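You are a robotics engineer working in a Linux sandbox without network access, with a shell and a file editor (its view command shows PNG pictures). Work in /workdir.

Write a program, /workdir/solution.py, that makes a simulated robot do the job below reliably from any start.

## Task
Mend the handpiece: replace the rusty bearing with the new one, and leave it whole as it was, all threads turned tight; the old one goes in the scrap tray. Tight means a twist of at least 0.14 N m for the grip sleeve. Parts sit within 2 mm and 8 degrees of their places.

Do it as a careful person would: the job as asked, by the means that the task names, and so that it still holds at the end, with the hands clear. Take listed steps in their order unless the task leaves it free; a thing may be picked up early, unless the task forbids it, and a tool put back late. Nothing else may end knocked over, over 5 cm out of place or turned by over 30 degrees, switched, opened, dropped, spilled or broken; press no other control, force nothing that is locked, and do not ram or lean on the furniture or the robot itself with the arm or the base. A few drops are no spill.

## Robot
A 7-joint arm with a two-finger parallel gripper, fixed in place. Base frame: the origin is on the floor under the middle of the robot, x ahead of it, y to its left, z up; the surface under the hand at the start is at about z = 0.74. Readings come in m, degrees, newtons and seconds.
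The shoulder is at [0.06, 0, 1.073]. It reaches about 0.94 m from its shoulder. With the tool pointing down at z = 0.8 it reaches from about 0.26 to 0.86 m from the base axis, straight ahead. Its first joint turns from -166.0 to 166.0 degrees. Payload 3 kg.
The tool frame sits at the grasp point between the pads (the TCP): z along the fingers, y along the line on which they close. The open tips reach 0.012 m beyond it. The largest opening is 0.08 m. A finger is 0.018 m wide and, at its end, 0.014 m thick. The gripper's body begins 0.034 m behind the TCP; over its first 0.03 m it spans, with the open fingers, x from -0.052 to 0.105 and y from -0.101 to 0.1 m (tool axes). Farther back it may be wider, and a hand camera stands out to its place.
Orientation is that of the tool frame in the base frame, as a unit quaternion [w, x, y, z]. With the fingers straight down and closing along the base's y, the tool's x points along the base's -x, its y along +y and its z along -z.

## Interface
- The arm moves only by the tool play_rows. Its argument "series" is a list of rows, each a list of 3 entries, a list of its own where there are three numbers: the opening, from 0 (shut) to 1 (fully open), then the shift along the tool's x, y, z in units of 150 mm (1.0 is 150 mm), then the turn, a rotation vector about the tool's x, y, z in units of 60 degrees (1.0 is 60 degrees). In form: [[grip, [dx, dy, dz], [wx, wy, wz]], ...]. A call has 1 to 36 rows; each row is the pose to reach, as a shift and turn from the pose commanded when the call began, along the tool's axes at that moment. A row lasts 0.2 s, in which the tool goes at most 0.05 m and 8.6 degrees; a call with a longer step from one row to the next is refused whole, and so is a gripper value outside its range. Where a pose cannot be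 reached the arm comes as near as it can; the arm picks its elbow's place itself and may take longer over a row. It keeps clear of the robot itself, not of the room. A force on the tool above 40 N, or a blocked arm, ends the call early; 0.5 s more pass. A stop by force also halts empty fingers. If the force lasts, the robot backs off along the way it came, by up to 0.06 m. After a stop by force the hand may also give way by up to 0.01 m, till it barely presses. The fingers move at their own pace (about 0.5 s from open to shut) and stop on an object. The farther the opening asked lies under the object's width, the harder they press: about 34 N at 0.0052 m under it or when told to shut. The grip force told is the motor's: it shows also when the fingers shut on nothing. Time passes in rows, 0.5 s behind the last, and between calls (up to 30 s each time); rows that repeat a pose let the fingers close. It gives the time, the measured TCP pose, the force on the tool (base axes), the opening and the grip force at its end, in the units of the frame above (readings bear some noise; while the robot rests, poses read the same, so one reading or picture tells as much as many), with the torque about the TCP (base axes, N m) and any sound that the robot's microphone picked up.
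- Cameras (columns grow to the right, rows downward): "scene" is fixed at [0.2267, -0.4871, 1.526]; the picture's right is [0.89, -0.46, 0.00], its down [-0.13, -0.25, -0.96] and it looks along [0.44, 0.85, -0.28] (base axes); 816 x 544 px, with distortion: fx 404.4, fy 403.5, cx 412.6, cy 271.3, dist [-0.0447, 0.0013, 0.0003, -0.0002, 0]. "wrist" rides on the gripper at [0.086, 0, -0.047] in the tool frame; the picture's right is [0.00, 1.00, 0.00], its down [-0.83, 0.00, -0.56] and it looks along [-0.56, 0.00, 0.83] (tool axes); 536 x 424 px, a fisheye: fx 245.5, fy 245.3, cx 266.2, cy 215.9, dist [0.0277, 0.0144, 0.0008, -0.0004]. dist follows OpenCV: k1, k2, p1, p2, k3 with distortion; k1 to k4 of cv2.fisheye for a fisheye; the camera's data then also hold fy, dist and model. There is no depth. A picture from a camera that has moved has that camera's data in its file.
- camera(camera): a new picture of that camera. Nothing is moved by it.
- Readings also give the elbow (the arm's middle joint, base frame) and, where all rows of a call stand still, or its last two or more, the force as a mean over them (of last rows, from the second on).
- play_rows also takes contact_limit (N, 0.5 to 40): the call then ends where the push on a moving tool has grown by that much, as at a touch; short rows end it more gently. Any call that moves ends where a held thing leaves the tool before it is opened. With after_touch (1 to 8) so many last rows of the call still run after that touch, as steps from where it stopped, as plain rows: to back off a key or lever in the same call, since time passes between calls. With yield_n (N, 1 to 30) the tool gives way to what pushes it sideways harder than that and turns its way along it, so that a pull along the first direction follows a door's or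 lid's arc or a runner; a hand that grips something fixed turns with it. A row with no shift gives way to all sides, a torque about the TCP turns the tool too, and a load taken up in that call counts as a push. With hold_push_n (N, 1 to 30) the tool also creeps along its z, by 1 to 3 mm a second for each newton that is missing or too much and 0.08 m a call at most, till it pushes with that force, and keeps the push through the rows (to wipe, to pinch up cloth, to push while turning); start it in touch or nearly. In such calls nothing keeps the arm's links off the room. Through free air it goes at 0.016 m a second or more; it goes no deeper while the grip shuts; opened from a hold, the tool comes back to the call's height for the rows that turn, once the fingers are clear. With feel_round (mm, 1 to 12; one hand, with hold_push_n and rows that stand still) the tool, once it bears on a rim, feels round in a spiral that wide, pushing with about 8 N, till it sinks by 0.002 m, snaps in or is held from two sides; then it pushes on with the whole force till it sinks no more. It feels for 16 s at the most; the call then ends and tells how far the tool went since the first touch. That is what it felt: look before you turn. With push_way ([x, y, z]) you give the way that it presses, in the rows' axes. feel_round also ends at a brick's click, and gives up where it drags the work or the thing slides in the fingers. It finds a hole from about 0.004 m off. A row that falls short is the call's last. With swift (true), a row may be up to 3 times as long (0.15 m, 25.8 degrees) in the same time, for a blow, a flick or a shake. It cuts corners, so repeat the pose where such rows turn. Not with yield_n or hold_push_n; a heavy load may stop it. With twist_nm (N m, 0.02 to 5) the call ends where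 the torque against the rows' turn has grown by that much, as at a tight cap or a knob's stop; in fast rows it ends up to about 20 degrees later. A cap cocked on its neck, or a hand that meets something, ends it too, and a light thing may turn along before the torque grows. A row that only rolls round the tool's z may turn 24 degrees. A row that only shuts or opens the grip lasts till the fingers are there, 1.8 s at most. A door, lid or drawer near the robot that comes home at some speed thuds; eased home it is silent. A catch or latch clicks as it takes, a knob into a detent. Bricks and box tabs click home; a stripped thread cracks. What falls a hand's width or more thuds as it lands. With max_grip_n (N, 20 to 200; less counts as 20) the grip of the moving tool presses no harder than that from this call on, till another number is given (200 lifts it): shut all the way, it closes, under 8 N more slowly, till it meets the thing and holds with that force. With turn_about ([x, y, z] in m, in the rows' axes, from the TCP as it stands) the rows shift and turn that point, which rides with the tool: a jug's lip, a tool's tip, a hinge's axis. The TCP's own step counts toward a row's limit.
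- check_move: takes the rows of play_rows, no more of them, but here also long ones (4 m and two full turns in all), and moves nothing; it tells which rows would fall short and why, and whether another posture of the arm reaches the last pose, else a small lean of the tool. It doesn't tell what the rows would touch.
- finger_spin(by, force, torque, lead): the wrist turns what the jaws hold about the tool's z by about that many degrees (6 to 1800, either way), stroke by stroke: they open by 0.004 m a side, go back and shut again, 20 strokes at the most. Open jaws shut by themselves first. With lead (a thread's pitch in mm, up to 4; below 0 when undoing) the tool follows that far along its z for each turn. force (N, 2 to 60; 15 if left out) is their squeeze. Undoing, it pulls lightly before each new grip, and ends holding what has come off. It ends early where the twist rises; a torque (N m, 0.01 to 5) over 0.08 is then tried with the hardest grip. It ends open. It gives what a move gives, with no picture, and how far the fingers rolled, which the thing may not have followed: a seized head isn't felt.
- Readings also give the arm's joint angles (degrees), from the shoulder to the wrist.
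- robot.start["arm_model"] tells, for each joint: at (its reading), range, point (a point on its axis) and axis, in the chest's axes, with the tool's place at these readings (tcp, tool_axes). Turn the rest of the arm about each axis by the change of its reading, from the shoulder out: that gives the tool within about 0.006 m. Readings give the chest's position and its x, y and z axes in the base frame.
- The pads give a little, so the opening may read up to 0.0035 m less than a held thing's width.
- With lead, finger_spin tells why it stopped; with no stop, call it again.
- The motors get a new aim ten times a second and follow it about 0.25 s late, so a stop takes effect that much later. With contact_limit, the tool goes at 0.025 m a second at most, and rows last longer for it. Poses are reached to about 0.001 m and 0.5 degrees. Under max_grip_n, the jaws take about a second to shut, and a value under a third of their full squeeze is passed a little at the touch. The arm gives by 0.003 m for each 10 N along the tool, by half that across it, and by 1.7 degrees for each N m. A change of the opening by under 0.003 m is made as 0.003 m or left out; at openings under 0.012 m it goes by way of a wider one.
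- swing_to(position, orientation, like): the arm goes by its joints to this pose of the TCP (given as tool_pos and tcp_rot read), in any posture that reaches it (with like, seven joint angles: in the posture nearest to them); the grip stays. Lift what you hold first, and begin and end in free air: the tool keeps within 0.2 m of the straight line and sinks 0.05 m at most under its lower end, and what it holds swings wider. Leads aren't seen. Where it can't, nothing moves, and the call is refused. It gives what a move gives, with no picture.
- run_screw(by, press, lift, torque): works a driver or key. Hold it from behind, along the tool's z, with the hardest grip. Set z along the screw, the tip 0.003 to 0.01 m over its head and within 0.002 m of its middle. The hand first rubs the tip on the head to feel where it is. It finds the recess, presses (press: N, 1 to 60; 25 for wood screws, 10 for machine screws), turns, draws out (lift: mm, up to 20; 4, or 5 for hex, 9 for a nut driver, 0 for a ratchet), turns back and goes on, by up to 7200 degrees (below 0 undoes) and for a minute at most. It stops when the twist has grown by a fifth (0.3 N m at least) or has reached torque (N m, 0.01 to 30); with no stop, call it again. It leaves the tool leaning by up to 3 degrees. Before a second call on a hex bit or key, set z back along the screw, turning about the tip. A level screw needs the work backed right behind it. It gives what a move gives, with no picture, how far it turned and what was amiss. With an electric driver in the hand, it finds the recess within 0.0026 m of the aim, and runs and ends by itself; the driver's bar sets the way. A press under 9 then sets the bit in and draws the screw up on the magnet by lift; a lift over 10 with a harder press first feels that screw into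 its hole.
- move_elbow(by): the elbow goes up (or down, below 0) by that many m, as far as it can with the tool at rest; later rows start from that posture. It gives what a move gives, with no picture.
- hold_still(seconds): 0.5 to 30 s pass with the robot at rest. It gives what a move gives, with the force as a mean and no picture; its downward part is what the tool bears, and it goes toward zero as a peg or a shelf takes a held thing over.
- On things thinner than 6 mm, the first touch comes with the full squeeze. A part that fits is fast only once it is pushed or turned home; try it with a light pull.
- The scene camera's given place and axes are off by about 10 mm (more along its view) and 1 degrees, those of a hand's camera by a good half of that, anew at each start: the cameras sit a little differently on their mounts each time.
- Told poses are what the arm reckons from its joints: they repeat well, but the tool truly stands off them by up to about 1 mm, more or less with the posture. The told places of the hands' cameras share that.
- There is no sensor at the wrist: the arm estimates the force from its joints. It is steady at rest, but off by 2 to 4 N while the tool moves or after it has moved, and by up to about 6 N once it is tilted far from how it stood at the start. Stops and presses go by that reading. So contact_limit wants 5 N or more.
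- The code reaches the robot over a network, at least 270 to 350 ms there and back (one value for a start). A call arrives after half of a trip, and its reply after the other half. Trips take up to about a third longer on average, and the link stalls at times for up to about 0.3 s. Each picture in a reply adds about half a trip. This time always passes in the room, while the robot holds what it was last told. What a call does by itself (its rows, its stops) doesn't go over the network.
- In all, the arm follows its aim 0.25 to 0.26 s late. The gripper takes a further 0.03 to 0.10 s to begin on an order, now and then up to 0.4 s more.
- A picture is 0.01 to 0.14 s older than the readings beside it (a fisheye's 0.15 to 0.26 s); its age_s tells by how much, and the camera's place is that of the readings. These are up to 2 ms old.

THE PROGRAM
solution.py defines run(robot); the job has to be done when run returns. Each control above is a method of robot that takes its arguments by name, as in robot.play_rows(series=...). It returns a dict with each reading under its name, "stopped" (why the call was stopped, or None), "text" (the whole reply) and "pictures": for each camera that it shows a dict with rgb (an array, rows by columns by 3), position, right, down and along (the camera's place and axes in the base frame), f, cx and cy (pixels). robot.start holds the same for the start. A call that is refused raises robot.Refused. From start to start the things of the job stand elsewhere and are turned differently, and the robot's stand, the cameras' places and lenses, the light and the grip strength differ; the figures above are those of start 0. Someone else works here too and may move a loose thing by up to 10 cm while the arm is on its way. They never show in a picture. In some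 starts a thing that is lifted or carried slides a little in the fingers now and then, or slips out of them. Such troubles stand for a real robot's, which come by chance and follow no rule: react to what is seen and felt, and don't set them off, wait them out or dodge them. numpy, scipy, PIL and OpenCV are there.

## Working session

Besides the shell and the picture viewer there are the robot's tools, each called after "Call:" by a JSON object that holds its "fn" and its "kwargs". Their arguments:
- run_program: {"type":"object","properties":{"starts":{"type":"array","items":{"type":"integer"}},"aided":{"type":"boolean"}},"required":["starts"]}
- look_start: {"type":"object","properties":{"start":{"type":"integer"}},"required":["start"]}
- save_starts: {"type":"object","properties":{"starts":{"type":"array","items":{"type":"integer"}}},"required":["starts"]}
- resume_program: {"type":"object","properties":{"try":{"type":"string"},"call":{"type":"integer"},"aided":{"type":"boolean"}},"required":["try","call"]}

Start 0 reads:
t: 0.0
tool_pos: [0.2156, 0.4958, 1.0896]
tcp_rot: [0.0, 0.0, 1.0, 0.0]
ft_force: [0.1, -0.1, 0.0]
ft_torque: [0.0, 0.01, 0.0]
width: 0.0802
gripper_force: 0.0
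joint angles: [72.1, -5.6, 0.5, 122.3, 0.0, 63.3, 72.5]
elbow: [0.0748, 0.049, 1.3951]
chest position: [0.0003, 0.0001, 1.073]
chest axes: [[1.0, 0.0, 0.0], [0.0, 1.0, 0.0], [0.0, 0.0, 1.0]]
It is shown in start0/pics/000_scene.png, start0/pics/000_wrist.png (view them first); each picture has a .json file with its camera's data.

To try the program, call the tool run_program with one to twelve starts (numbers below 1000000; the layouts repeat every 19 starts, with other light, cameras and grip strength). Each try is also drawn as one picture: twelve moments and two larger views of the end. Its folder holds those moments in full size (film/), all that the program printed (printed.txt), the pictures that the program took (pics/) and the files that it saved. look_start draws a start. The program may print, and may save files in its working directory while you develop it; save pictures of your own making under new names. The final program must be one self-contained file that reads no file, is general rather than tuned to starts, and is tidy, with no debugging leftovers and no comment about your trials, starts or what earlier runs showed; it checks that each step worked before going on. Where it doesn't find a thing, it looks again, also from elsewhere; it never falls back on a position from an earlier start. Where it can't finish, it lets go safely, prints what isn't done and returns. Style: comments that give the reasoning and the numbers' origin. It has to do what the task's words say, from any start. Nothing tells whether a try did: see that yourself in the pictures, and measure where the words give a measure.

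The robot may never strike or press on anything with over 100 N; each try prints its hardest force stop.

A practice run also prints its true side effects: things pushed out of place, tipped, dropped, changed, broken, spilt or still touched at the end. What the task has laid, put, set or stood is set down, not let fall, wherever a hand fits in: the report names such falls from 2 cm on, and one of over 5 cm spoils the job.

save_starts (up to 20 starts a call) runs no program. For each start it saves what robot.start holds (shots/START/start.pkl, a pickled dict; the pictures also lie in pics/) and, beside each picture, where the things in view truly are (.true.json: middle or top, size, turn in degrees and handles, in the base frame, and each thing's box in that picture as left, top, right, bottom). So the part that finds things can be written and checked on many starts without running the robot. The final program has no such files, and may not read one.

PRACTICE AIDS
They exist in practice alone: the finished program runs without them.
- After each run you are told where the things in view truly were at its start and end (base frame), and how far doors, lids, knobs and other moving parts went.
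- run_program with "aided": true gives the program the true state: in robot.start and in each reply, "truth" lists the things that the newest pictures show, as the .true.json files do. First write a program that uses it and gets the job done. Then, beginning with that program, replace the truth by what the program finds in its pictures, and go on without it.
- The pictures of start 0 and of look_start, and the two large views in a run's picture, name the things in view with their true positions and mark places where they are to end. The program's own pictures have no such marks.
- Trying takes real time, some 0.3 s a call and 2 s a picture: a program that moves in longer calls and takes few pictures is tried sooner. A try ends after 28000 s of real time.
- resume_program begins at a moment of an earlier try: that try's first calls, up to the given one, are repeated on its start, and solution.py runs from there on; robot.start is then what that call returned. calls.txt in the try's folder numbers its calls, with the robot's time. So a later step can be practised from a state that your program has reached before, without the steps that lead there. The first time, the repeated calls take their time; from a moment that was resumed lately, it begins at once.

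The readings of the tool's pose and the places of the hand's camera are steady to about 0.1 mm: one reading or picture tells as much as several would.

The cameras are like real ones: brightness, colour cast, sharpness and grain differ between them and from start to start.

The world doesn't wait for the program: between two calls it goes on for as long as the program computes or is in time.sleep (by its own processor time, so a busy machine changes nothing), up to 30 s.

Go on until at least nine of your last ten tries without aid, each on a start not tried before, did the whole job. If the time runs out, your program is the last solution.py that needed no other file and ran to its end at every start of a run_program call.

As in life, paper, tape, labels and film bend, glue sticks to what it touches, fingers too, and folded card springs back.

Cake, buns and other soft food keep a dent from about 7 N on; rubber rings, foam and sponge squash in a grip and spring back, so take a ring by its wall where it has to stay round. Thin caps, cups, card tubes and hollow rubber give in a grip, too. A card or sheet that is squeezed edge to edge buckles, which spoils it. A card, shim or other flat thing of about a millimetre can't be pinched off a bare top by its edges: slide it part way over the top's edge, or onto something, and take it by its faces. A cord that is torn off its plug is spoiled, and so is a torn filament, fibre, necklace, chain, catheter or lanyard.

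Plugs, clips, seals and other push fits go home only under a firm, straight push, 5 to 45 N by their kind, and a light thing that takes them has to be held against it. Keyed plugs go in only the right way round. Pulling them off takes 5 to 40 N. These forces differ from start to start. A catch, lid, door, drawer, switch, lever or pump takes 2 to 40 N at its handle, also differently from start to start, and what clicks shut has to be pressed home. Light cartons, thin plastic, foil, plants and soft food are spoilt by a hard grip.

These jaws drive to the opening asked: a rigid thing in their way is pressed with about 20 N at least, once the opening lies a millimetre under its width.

```bash
cd /workdir; ls -laR . | head -50; cat start0/pics/*.json; nproc; python3 -c "import cv2, scipy, numpy; print(cv2.__version__, scipy.__version__, numpy.__version__)"
```

```text
.:
total 16
drwxr-xr-x  4 agent agent 4096 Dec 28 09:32 .
drwxr-xr-x 22 root  root  4096 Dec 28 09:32 ..
drwxr-xr-x  2 agent agent 4096 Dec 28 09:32 pics
drwxr-xr-x  3 agent agent 4096 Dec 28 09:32 start0

./pics:
total 8
drwxr-xr-x 2 agent agent 4096 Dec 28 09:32 .
drwxr-xr-x 4 agent agent 4096 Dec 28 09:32 ..

./start0:
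total 12
drwxr-xr-x 3 agent agent 4096 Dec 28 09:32 .
drwxr-xr-x 4 agent agent 4096 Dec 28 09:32 ..
drwxr-xr-x 2 agent agent 4096 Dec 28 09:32 pics

./start0/pics:
total 880
drwxr-xr-x 2 agent agent   4096 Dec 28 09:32 .
drwxr-xr-x 3 agent agent   4096 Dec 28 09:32 ..
-rw-r--r-- 1 agent agent    276 Jan  1  1970 000_scene.json
-rw-r--r-- 1 agent agent 550867 Jan  1  1970 000_scene.png
-rw-r--r-- 1 agent agent    271 Jan  1  1970 000_wrist.json
-rw-r--r-- 1 agent agent 329485 Jan  1  1970 000_wrist.png
{"position": [0.2267, -0.4871, 1.526], "right": [0.8891, -0.4578, 0.0], "down": [-0.1304, -0.2533, -0.9585], "along": [0.4388, 0.8522, -0.285], "f": 404.4, "cx": 412.6, "cy": 271.3, "fy": 403.5, "dist": [-0.0447, 0.0013, 0.0003, -0.0002, 0], "model": "radial", "age_s": 0.052}{"position": [0.1301, 0.4962, 1.1375], "right": [0.0008, 1.0, 0.0012], "down": [0.8265, -0.0014, 0.5629], "along": [0.5629, 0.0006, -0.8265], "f": 245.5, "cx": 266.2, "cy": 215.9, "fy": 245.3, "dist": [0.0277, 0.0144, 0.0008, -0.0004], "model": "fisheye", "age_s": 0.187}2
4.12.0 1.16.1 2.3.5
```

View /workdir/start0/pics/000_scene.png

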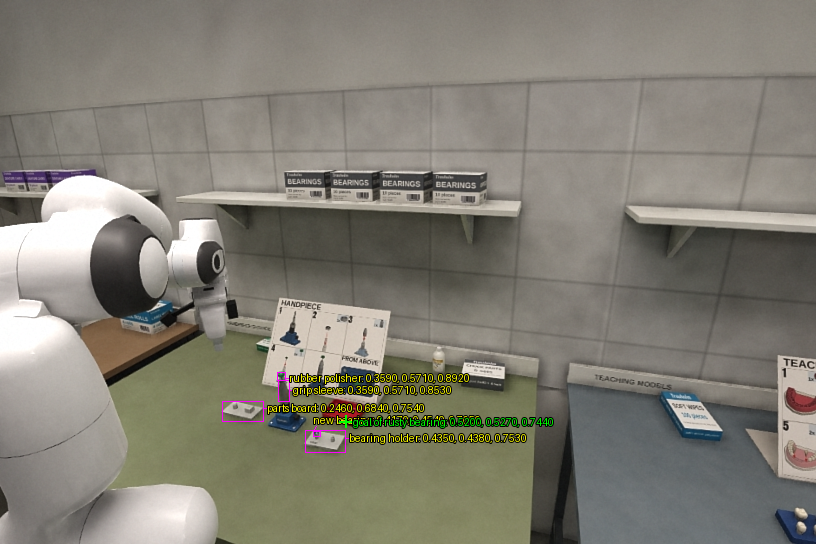

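View /workdir/start0/pics/000_wrist.png

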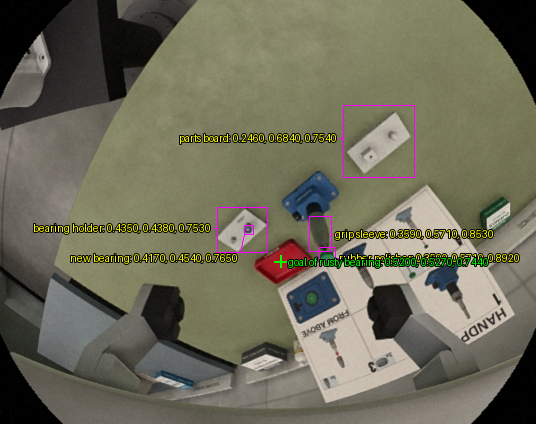

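Call:
{"fn": "save_starts", "kwargs": {"starts": [0,1,2,3,4,5,6,7,8,9,10,11,12,13,14,15,16,17,18]}}

```text
shots/0: start.pkl, pics/000_scene.true.json, pics/000_wrist.true.json
shots/1: start.pkl, pics/000_scene.true.json, pics/000_wrist.true.json
shots/2: start.pkl, pics/000_scene.true.json, pics/000_wrist.true.json
shots/3: start.pkl, pics/000_scene.true.json, pics/000_wrist.true.json
shots/4: start.pkl, pics/000_scene.true.json, pics/000_wrist.true.json
shots/5: start.pkl, pics/000_scene.true.json, pics/000_wrist.true.json
shots/6: start.pkl, pics/000_scene.true.json, pics/000_wrist.true.json
shots/7: start.pkl, pics/000_scene.true.json, pics/000_wrist.true.json
shots/8: start.pkl, pics/000_scene.true.json, pics/000_wrist.true.json
shots/9: start.pkl, pics/000_scene.true.json, pics/000_wrist.true.json
shots/10: start.pkl, pics/000_scene.true.json, pics/000_wrist.true.json
shots/11: start.pkl, pics/000_scene.true.json, pics/000_wrist.true.json
shots/12: start.pkl, pics/000_scene.true.json, pics/000_wrist.true.json
shots/13: start.pkl, pics/000_scene.true.json, pics/000_wrist.true.json
shots/14: start.pkl, pics/000_scene.true.json, pics/000_wrist.true.json
shots/15: start.pkl, pics/000_scene.true.json, pics/000_wrist.true.json
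shots/16: start.pkl, pics/000_scene.true.json, pics/000_wrist.true.json
shots/17: start.pkl, pics/000_scene.true.json, pics/000_wrist.true.json
shots/18: start.pkl, pics/000_scene.true.json, pics/000_wrist.true.json
```

```bash
cd /workdir; ls -R shots/0; cat shots/0/pics/*.true.json; python3 -c "
import pickle
d=pickle.load(open('shots/0/start.pkl','rb'))
for k,v in d.items():
    if k=='pictures':
        for c,p in v.items():
            print(c,{a:(b if a!='rgb' else b.shape) for a,b in p.items()})
    else: print(k,repr(v))
"
```

```text
shots/0:
pics
start.pkl

shots/0/pics:
000_scene.json
000_scene.png
000_scene.true.json
000_wrist.json
000_wrist.png
000_wrist.true.json
{"time_s": 0.0, "things": [{"name": "new bearing", "centre": [0.417, 0.454, 0.765], "size": [0.017, 0.017, 0.006], "yaw": -42.0, "tilt": 0, "foot_top_z": [0.762, 0.768], "box": [313, 431, 320, 436]}, {"name": "grip sleeve", "centre": [0.359, 0.571, 0.853], "size": [0.027, 0.027, 0.057], "yaw": -45.0, "tilt": 0, "foot_top_z": [0.825, 0.882], "box": [278, 380, 289, 401]}, {"name": "rubber polisher", "centre": [0.359, 0.571, 0.892], "size": [0.019, 0.019, 0.035], "yaw": -45.0, "tilt": 0, "foot_top_z": [0.874, 0.909], "box": [277, 372, 285, 380]}, {"name": "scrap tray", "top": [0.52, 0.527, 0.744], "size": [0.1, 0.07], "yaw": -49.0}, {"name": "parts board", "centre": [0.246, 0.684, 0.754], "size": [0.11, 0.056, 0.028], "yaw": -45.0, "tilt": 0, "foot_top_z": [0.74, 0.768], "box": [222, 401, 263, 421]}, {"name": "bearing holder", "centre": [0.435, 0.438, 0.753], "size": [0.096, 0.056, 0.027], "yaw": -42.0, "tilt": 0, "foot_top_z": [0.74, 0.767], "box": [305, 430, 345, 452]}]}{"time_s": 0.0, "things": [{"name": "new bearing", "centre": [0.417, 0.454, 0.765], "size": [0.017, 0.017, 0.006], "yaw": -42.0,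 "tilt": 0, "foot_top_z": [0.762, 0.768], "box": [244, 225, 253, 234]}, {"name": "grip sleeve", "centre": [0.359, 0.571, 0.853], "size": [0.027, 0.027, 0.057], "yaw": -45.0, "tilt": 0, "foot_top_z": [0.825, 0.882], "box": [309, 216, 331, 251]}, {"name": "rubber polisher", "centre": [0.359, 0.571, 0.892], "size": [0.019, 0.019, 0.035], "yaw": -45.0, "tilt": 0, "foot_top_z": [0.874, 0.909], "box": [319, 247, 335, 265]}, {"name": "scrap tray", "top": [0.52, 0.527, 0.744], "size": [0.1, 0.07], "yaw": -49.0}, {"name": "parts board", "centre": [0.246, 0.684, 0.754], "size": [0.11, 0.056, 0.028], "yaw": -45.0, "tilt": 0, "foot_top_z": [0.74, 0.768], "box": [343, 105, 414, 177]}, {"name": "bearing holder", "centre": [0.435, 0.438, 0.753], "size": [0.096, 0.056, 0.027], "yaw": -42.0, "tilt": 0, "foot_top_z": [0.74, 0.767], "box": [217, 207, 267, 252]}]}stopped None
text 't: 0.0\ntool_pos: [0.2156, 0.4958, 1.0896]\ntcp_rot: [0.0, 0.0, 1.0, 0.0]\nft_force: [0.1, -0.1, 0.0]\nft_torque: [0.0, 0.01, 0.0]\nwidth: 0.0802\ngripper_force: 0.0\njoint angles: [72.1, -5.6, 0.5, 122.3, 0.0, 63.3, 72.5]\nelbow: [0.0748, 0.049, 1.3951]\nchest position: [0.0003, 0.0001, 1.073]\nchest axes: [[1.0, 0.0, 0.0], [0.0, 1.0, 0.0], [0.0, 0.0, 1.0]]'
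t 0.0
tool_pos [0.2156, 0.4958, 1.0896]
tcp_rot [0.0, 0.0, 1.0, 0.0]
ft_force [0.1, -0.1, 0.0]
ft_torque [0.0, 0.01, 0.0]
width 0.0802
gripper_force 0.0
joint angles [72.1, -5.6, 0.5, 122.3, 0.0, 63.3, 72.5]
elbow [0.0748, 0.049, 1.3951]
chest position [0.0003, 0.0001, 1.073]
chest axes [[1.0, 0.0, 0.0], [0.0, 1.0, 0.0], [0.0, 0.0, 1.0]]
scene {'position': array([ 0.2267, -0.4871,  1.526 ]), 'right': array([ 0.8891, -0.4578,  0.    ]), 'down': array([-0.1304, -0.2533, -0.9585]), 'along': array([ 0.4388,  0.8522, -0.285 ]), 'f': 404.4, 'cx': 412.6, 'cy': 271.3, 'fy': 403.5, 'dist': array([-0.0447,  0.0013,  0.0003, -0.0002,  0.    ]), 'model': 'radial', 'age_s': 0.052, 'rgb': (544, 816, 3)}
wrist {'position': array([0.1301, 0.4962, 1.1375]), 'right': array([8.0e-04, 1.0e+00, 1.2e-03]), 'down': array([ 0.8265, -0.0014,  0.5629]), 'along': array([ 5.629e-01,  6.000e-04, -8.265e-01]), 'f': 245.5, 'cx': 266.2, 'cy': 215.9, 'fy': 245.3, 'dist': array([ 0.0277,  0.0144,  0.0008, -0.0004]), 'model': 'fisheye', 'age_s': 0.187, 'rgb': (424, 536, 3)}
arm_model {'at': [72.06, -5.55, 0.51, 122.26, 0.04, 63.29, 72.53], 'range': [[-164.0, 164.0], [-99.0, 99.0], [-164.0, 164.0], [6.0, 174.0], [-164.0, 164.0], [-33.0, 179.0], [-209.0, 119.0]], 'point': [[0.06, 0.0, 0.0], [0.06, 0.0, 0.0], [0.0506, -0.0291, 0.3145], [0.0752, 0.0493, 0.3225], [0.1892, 0.4119, 0.2236], [0.1892, 0.4119, 0.2236], [0.2156, 0.4958, 0.1166]], 'axis': [[0.0, 0.0, 1.0], [-0.9514, 0.308, 0.0], [-0.0298, -0.092, 0.9953], [-0.9541, 0.2996, -0.0009], [0.268, 0.8521, -0.4495], [-0.954, 0.2999, -0.0003], [0.0002, -0.0002, -1.0]], 'slides': [False, False, False, False, False, False, False], 'tcp': [0.2156, 0.4958, 0.0166], 'tool_axes': [[-1.0, -0.0003, -0.0002], [-0.0003, 1.0, -0.0002], [0.0002, -0.0002, -1.0]]}
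```

```bash
cd /workdir; python3 -c "
import pickle,json
for s in range(19):
    d=pickle.load(open(f'shots/{s}/start.pkl','rb'))
    print(s,d['tool_pos'],d['tcp_rot'],d['joint angles'],d['chest position'],d['pictures']['scene']['position'],d['pictures']['scene']['rgb'].shape,d['pictures']['wrist']['rgb'].shape, d['pictures']['wrist']['f'])
    seen={}
    for c in ('scene','wrist'):
        for t in json.load(open(f'shots/{s}/pics/000_{c}.true.json'))['things']:
            seen.setdefault(t['name'],[t,[]])[1].append(c)
    for n,(t,c) in seen.items():
        print('    ',n,t.get('centre',t.get('top')),t['size'],t['yaw'],t.get('foot_top_z'),c)
"
python3 -c "
import cv2,numpy as np
ims=[cv2.imread(f'/workdir/shots/{s}/pics/000_wrist.png') for s in range(19)]
ims.append(ims[0]*0)
for k in range(2):
    rows=[np.hstack(ims[k*9+i*3:k*9+i*3+3]) for i in range(3)]
    cv2.imwrite(f'/tmp/w{k}.png',np.vstack(rows))
"
```

```text
0 [0.2156, 0.4958, 1.0896] [0.0, 0.0, 1.0, 0.0] [72.1, -5.6, 0.5, 122.3, 0.0, 63.3, 72.5] [0.0003, 0.0001, 1.073] [ 0.2267 -0.4871  1.526 ] (544, 816, 3) (424, 536, 3) 245.5
     new bearing [0.417, 0.454, 0.765] [0.017, 0.017, 0.006] -42.0 [0.762, 0.768] ['scene', 'wrist']
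     grip sleeve [0.359, 0.571, 0.853] [0.027, 0.027, 0.057] -45.0 [0.825, 0.882] ['scene', 'wrist']
     rubber polisher [0.359, 0.571, 0.892] [0.019, 0.019, 0.035] -45.0 [0.874, 0.909] ['scene', 'wrist']
     scrap tray [0.52, 0.527, 0.744] [0.1, 0.07] -49.0 None ['scene', 'wrist']
     parts board [0.246, 0.684, 0.754] [0.11, 0.056, 0.028] -45.0 [0.74, 0.768] ['scene', 'wrist']
     bearing holder [0.435, 0.438, 0.753] [0.096, 0.056, 0.027] -42.0 [0.74, 0.767] ['scene', 'wrist']
1 [0.1331, 0.4635, 1.11] [0.0, 0.0, 1.0, 0.0] [76.7, -15.2, 4.0, 129.4, 1.2, 65.7, 80.1] [-0.0001, 0.0, 1.0731] [ 0.3969 -0.4868  1.5236] (544, 816, 3) (424, 536, 3) 245.5
     new bearing [0.541, 0.376, 0.765] [0.017, 0.017, 0.006] -38.0 [0.762, 0.768] ['scene', 'wrist']
     grip sleeve [0.43, 0.501, 0.853] [0.027, 0.027, 0.057] -45.0 [0.825, 0.882] ['scene', 'wrist']
     rubber polisher [0.43, 0.501, 0.892] [0.019, 0.019, 0.035] -45.0 [0.874, 0.909] ['scene', 'wrist']
     scrap tray [0.634, 0.432, 0.744] [0.1, 0.07] -43.0 None ['scene', 'wrist']
     parts board [0.317, 0.614, 0.754] [0.11, 0.056, 0.028] -45.0 [0.74, 0.768] ['scene', 'wrist']
2 [0.3627, 0.3305, 1.1906] [0.001, -0.001, 1.0, 0.001] [45.5, -20.5, 1.7, 122.7, 0.6, 77.7, 46.9] [0.0, 0.0, 1.073] [ 0.0598 -0.6414  1.5227] (544, 816, 3) (424, 536, 3) 245.5
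     new bearing [0.76, -0.107, 0.765] [0.017, 0.017, 0.006] -85.0 [0.762, 0.768] ['scene', 'wrist']
     grip sleeve [0.808, 0.05, 0.853] [0.027, 0.027, 0.057] -90.0 [0.825, 0.882] ['scene', 'wrist']
     rubber polisher [0.808, 0.05, 0.892] [0.019, 0.019, 0.035] -90.0 [0.874, 0.909] ['scene', 'wrist']
     scrap tray [0.91, -0.041, 0.744] [0.1, 0.07] -94.0 None ['scene', 'wrist']
3 [0.1841, 0.45, 1.0953] [0.0, 0.0, 1.0, 0.001] [74.2, -15.0, 0.3, 131.5, 0.1, 63.5, 74.5] [-0.0001, 0.0, 1.073] [ 0.4005 -0.486   1.5245] (544, 816, 3) (424, 536, 3) 245.5
     new bearing [0.468, 0.454, 0.765] [0.017, 0.017, 0.006] -19.0 [0.762, 0.768] ['scene', 'wrist']
     grip sleeve [0.395, 0.607, 0.853] [0.027, 0.027, 0.057] -45.0 [0.825, 0.882] ['scene', 'wrist']
     rubber polisher [0.395, 0.607, 0.892] [0.019, 0.019, 0.035] -45.0 [0.874, 0.909] ['scene', 'wrist']
     scrap tray [0.591, 0.547, 0.744] [0.1, 0.07] -55.0 None ['scene', 'wrist']
     parts board [0.281, 0.72, 0.754] [0.11, 0.056, 0.028] -45.0 [0.74, 0.768] ['scene', 'wrist']
4 [0.0016, 0.4086, 1.1688] [0.002, -0.002, 1.0, 0.003] [55.6, -33.5, 34.3, 130.6, 18.3, 78.4, 81.2] [0.0001, 0.0, 1.0729] [ 0.2157 -0.4858  1.5281] (544, 816, 3) (424, 536, 3) 245.5
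     new bearing [0.485, 0.548, 0.765] [0.017, 0.017, 0.006] -40.0 [0.762, 0.768] ['scene', 'wrist']
     grip sleeve [0.395, 0.677, 0.853] [0.027, 0.027, 0.057] -45.0 [0.825, 0.882] ['scene', 'wrist']
     rubber polisher [0.395, 0.677, 0.892] [0.019, 0.019, 0.035] -45.0 [0.874, 0.909] ['scene', 'wrist']
     scrap tray [0.543, 0.665, 0.744] [0.1, 0.07] 32.0 None ['scene', 'wrist']
5 [0.4399, 0.17, 1.1771] [0.0, -0.001, 1.0, 0.0] [21.7, -26.1, 2.0, 129.5, 0.9, 76.5, 23.2] [0.0, -0.0, 1.0729] [ 0.2136 -0.4872  1.5258] (544, 816, 3) (424, 536, 3) 245.5
     new bearing [0.513, 0.483, 0.765] [0.017, 0.017, 0.006] -31.0 [0.762, 0.768] ['scene', 'wrist']
     grip sleeve [0.359, 0.571, 0.853] [0.027, 0.027, 0.057] -45.0 [0.825, 0.882] ['scene', 'wrist']
     rubber polisher [0.359, 0.571, 0.892] [0.019, 0.019, 0.035] -45.0 [0.874, 0.909] ['scene', 'wrist']
     scrap tray [0.381, 0.4, 0.744] [0.1, 0.07] -146.0 None ['scene', 'wrist']
6 [0.3406, 0.2957, 1.1781] [0.0, 0.0, 1.0, 0.001] [44.1, -27.6, 2.0, 130.7, 1.0, 76.9, 45.6] [0.0, 0.0, 1.0731] [ 0.053  -0.6382  1.5219] (544, 816, 3) (424, 536, 3) 245.5
     grip sleeve [0.501, 0.571, 0.853] [0.027, 0.027, 0.057] -45.0 [0.825, 0.882] ['scene', 'wrist']
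     rubber polisher [0.501, 0.571, 0.892] [0.019, 0.019, 0.035] -45.0 [0.874, 0.909] ['scene', 'wrist']
     scrap tray [0.406, 0.474, 0.744] [0.1, 0.07] -129.0 None ['scene', 'wrist']
7 [0.4856, -0.1536, 1.1136] [0.0, 0.0, 1.0, 0.0] [-3.2, -18.9, -15.2, 131.8, -5.3, 66.6, -15.4] [0.0002, 0.0001, 1.0729] [ 0.0561 -0.4923  1.5188] (544, 816, 3) (424, 536, 3) 245.5
     new bearing [0.51, -0.037, 0.765] [0.017, 0.017, 0.006] -62.0 [0.762, 0.768] ['scene', 'wrist']
     grip sleeve [0.608, 0.0, 0.853] [0.027, 0.027, 0.057] -90.0 [0.825, 0.882] ['scene', 'wrist']
     rubber polisher [0.608, 0.0, 0.892] [0.019, 0.019, 0.035] -90.0 [0.874, 0.909] ['scene', 'wrist']
     scrap tray [0.635, -0.171, 0.744] [0.1, 0.07] -87.0 None ['scene', 'scene', 'wrist', 'wrist']
     bearing holder [0.521, -0.059, 0.753] [0.096, 0.056, 0.027] -62.0 [0.74, 0.767] ['scene', 'wrist']
8 [0.3913, 0.2416, 1.1442] [0.0, -0.001, 1.0, -0.001] [34.0, -26.7, 1.8, 134.8, 0.8, 72.0, 35.3] [0.0, 0.0, 1.0731] [0.2243 0.6396 1.3602] (544, 816, 3) (424, 536, 3) 245.5
     new bearing [0.537, 0.455, 0.765] [0.017, 0.017, 0.006] -53.0 [0.762, 0.768] ['scene', 'wrist']
     grip sleeve [0.43, 0.571, 0.853] [0.027, 0.027, 0.057] -45.0 [0.825, 0.882] ['scene', 'wrist']
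     rubber polisher [0.43, 0.571, 0.892] [0.019, 0.019, 0.035] -45.0 [0.874, 0.909] ['scene', 'wrist']
     scrap tray [0.597, 0.523, 0.744] [0.1, 0.07] -45.0 None ['scene', 'wrist']
9 [0.3656, 0.1695, 1.1033] [-0.001, 0.0, 1.0, 0.0] [27.9, -37.3, 0.9, 148.8, 0.7, 68.6, 28.4] [-0.0001, 0.0, 1.073] [ 0.0561 -0.4916  1.5192] (544, 816, 3) (424, 536, 3) 245.5
     new bearing [0.559, 0.43, 0.765] [0.017, 0.017, 0.006] -68.0 [0.762, 0.768] ['scene', 'wrist']
     grip sleeve [0.465, 0.536, 0.853] [0.027, 0.027, 0.057] -45.0 [0.825, 0.882] ['scene', 'wrist']
     rubber polisher [0.465, 0.536, 0.892] [0.019, 0.019, 0.035] -45.0 [0.874, 0.909] ['scene', 'wrist']
     scrap tray [0.66, 0.462, 0.744] [0.1, 0.07] -45.0 None ['scene', 'wrist']
10 [0.2417, 0.3755, 1.1712] [0.0, 0.0, 1.0, 0.0] [82.5, -26.8, -15.3, 130.0, -7.0, 76.2, 70.6] [0.0001, 0.0, 1.0731] [0.062  0.4979 1.3614] (544, 816, 3) (424, 536, 3) 245.5
     new bearing [0.534, 0.521, 0.765] [0.017, 0.017, 0.006] -39.0 [0.762, 0.768] ['scene', 'wrist']
     grip sleeve [0.465, 0.607, 0.853] [0.027, 0.027, 0.057] -45.0 [0.825, 0.882] ['scene', 'wrist']
     rubber polisher [0.465, 0.607, 0.892] [0.019, 0.019, 0.035] -45.0 [0.874, 0.909] ['scene', 'wrist']
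     scrap tray [0.642, 0.556, 0.744] [0.1, 0.07] -40.0 None ['scene', 'wrist']
11 [0.489, 0.1316, 1.1351] [0.0, 0.0, 1.0, 0.0] [16.7, -19.6, 0.3, 129.9, 0.1, 69.6, 16.9] [-0.0, -0.0, 1.0729] [0.061  0.4966 1.361 ] (544, 816, 3) (424, 536, 3) 245.5
     new bearing [0.633, 0.531, 0.765] [0.017, 0.017, 0.006] -8.0 [0.762, 0.768] ['scene', 'wrist']
     grip sleeve [0.465, 0.607, 0.853] [0.027, 0.027, 0.057] -45.0 [0.825, 0.882] ['scene', 'wrist']
     rubber polisher [0.465, 0.607, 0.892] [0.019, 0.019, 0.035] -45.0 [0.874, 0.909] ['scene', 'wrist']
     scrap tray [0.38, 0.452, 0.744] [0.1, 0.07] -48.0 None ['scene', 'wrist']
12 [0.1767, 0.3423, 1.1006] [0.0, 0.0, 1.0, 0.0] [70.3, -34.8, 0.8, 147.4, 0.5, 67.4, 70.7] [0.0001, 0.0, 1.0729] [ 0.4022 -0.4901  1.5191] (544, 816, 3) (424, 536, 3) 245.5
     grip sleeve [0.43, 0.571, 0.853] [0.027, 0.027, 0.057] -45.0 [0.825, 0.882] ['scene', 'wrist']
     rubber polisher [0.43, 0.571, 0.892] [0.019, 0.019, 0.035] -45.0 [0.874, 0.909] ['scene', 'wrist']
     scrap tray [0.65, 0.488, 0.744] [0.1, 0.07] -53.0 None ['scene', 'wrist']
13 [0.4276, -0.0446, 1.1817] [0.0, 0.0, 1.0, 0.0] [-3.8, -34.4, -2.5, 135.3, -1.4, 79.1, -5.5] [-0.0002, 0.0001, 1.0727] [ 0.2224 -0.487   1.5235] (544, 816, 3) (424, 536, 3) 245.5
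     new bearing [0.562, -0.079, 0.765] [0.017, 0.017, 0.006] -74.0 [0.762, 0.768] ['scene', 'wrist']
     grip sleeve [0.608, 0.0, 0.853] [0.027, 0.027, 0.057] -90.0 [0.825, 0.882] ['scene', 'wrist']
     rubber polisher [0.608, 0.0, 0.892] [0.019, 0.019, 0.035] -90.0 [0.874, 0.909] ['scene', 'wrist']
     scrap tray [0.705, -0.028, 0.744] [0.1, 0.07] -105.0 None ['scene', 'wrist']
14 [0.3094, 0.3431, 1.1138] [0.0, -0.001, 1.0, 0.0] [72.4, -24.4, -16.5, 136.3, -7.3, 67.4, 60.1] [0.0001, 0.0001, 1.073] [ 0.0514 -0.6377  1.5215] (544, 816, 3) (424, 536, 3) 245.5
     new bearing [0.569, 0.406, 0.765] [0.017, 0.017, 0.006] -68.0 [0.762, 0.768] ['scene', 'wrist']
     grip sleeve [0.501, 0.501, 0.853] [0.027, 0.027, 0.057] -45.0 [0.825, 0.882] ['scene', 'wrist']
     rubber polisher [0.501, 0.501, 0.892] [0.019, 0.019, 0.035] -45.0 [0.874, 0.909] ['scene', 'wrist']
     scrap tray [0.695, 0.426, 0.744] [0.1, 0.07] -45.0 None ['scene', 'wrist']
15 [0.2658, 0.3451, 1.1544] [-0.001, 0.001, 1.0, 0.0] [82.3, -30.3, -19.2, 134.5, -9.9, 74.7, 68.3] [0.0, 0.0001, 1.0731] [0.0523 0.4937 1.5172] (544, 816, 3) (424, 536, 3) 245.5
     new bearing [0.452, 0.451, 0.765] [0.017, 0.017, 0.006] -30.0 [0.762, 0.768] ['scene', 'wrist']
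     grip sleeve [0.465, 0.536, 0.853] [0.027, 0.027, 0.057] -45.0 [0.825, 0.882] ['scene', 'wrist']
     rubber polisher [0.465, 0.536, 0.892] [0.019, 0.019, 0.035] -45.0 [0.874, 0.909] ['scene', 'wrist']
     scrap tray [0.589, 0.556, 0.744] [0.1, 0.07] -57.0 None ['scene', 'wrist']
16 [0.4092, 0.2603, 1.1789] [0.0, 0.0, 1.0, 0.0] [34.4, -22.5, 1.9, 126.2, 0.8, 76.4, 36.0] [0.0001, 0.0002, 1.0729] [0.0581 0.6401 1.3623] (544, 816, 3) (424, 536, 3) 245.5
     new bearing [0.53, 0.475, 0.765] [0.017, 0.017, 0.006] -38.0 [0.762, 0.768] ['scene', 'wrist']
     grip sleeve [0.501, 0.571, 0.853] [0.027, 0.027, 0.057] -45.0 [0.825, 0.882] ['scene', 'wrist']
     rubber polisher [0.501, 0.571, 0.892] [0.019, 0.019, 0.035] -45.0 [0.874, 0.909] ['scene', 'wrist']
     scrap tray [0.631, 0.532, 0.744] [0.1, 0.07] -55.0 None ['scene', 'wrist']
17 [0.2748, 0.4061, 1.1499] [0.001, 0.0, 1.0, -0.002] [61.9, -17.9, 0.3, 126.1, 0.0, 71.9, 62.1] [0.0001, 0.0, 1.0732] [ 0.0482 -0.4856  1.366 ] (544, 816, 3) (424, 536, 3) 245.5
     new bearing [0.457, 0.591, 0.765] [0.017, 0.017, 0.006] -40.0 [0.762, 0.768] ['scene', 'wrist']
     grip sleeve [0.395, 0.536, 0.853] [0.027, 0.027, 0.057] -45.0 [0.825, 0.882] ['scene', 'wrist']
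     rubber polisher [0.395, 0.536, 0.892] [0.019, 0.019, 0.035] -45.0 [0.874, 0.909] ['scene', 'wrist']
     scrap tray [0.602, 0.443, 0.744] [0.1, 0.07] -63.0 None ['scene', 'wrist']
18 [0.3883, 0.2892, 1.1909] [-0.001, 0.0, 1.0, 0.001] [39.7, -22.2, 1.4, 124.1, 0.7, 78.1, 40.8] [-0.0001, -0.0001, 1.073] [ 0.0602 -0.4941  1.5208] (544, 816, 3) (424, 536, 3) 245.5
     new bearing [0.464, 0.506, 0.765] [0.017, 0.017, 0.006] -17.0 [0.762, 0.768] ['scene', 'wrist']
     grip sleeve [0.43, 0.642, 0.853] [0.027, 0.027, 0.057] -45.0 [0.825, 0.882] ['scene', 'wrist']
     rubber polisher [0.43, 0.642, 0.892] [0.019, 0.019, 0.035] -45.0 [0.874, 0.909] ['scene', 'wrist']
     scrap tray [0.542, 0.63, 0.744] [0.1, 0.07] -81.0 None ['scene', 'wrist']
```

View /tmp/w0.png

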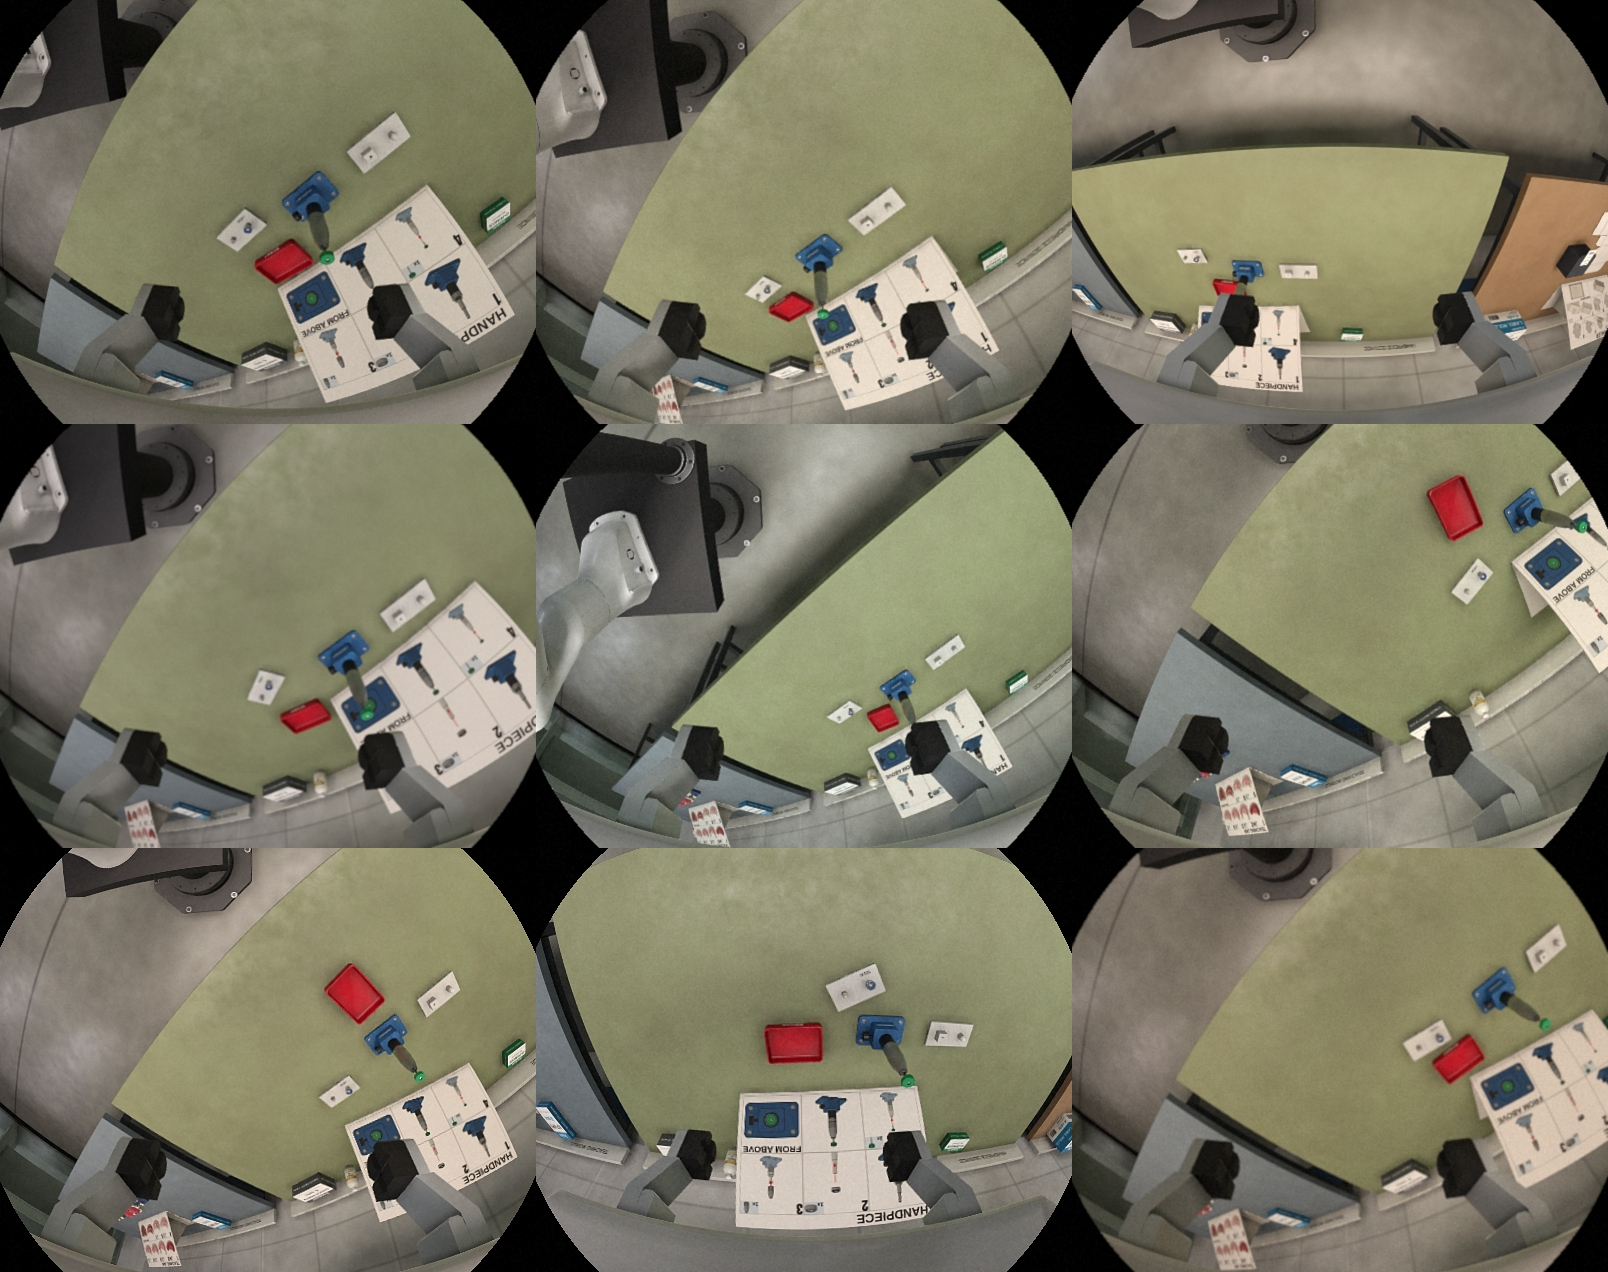

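```bash
cd /workdir; python3 -c "
import cv2,numpy as np
ims=[cv2.imread(f'/workdir/shots/{s}/pics/000_scene.png') for s in (8,10,16,15)]
cv2.imwrite('/tmp/s.png',np.vstack([np.hstack(ims[:2]),np.hstack(ims[2:])]))
ims=[cv2.imread(f'/workdir/shots/{s}/pics/000_wrist.png') for s in range(9,19)]
ims+= [ims[0]*0]*2
cv2.imwrite('/tmp/w1.png',np.vstack([np.hstack(ims[i*3:i*3+3]) for i in range(4)]))
"
```

```text
(no output)
```

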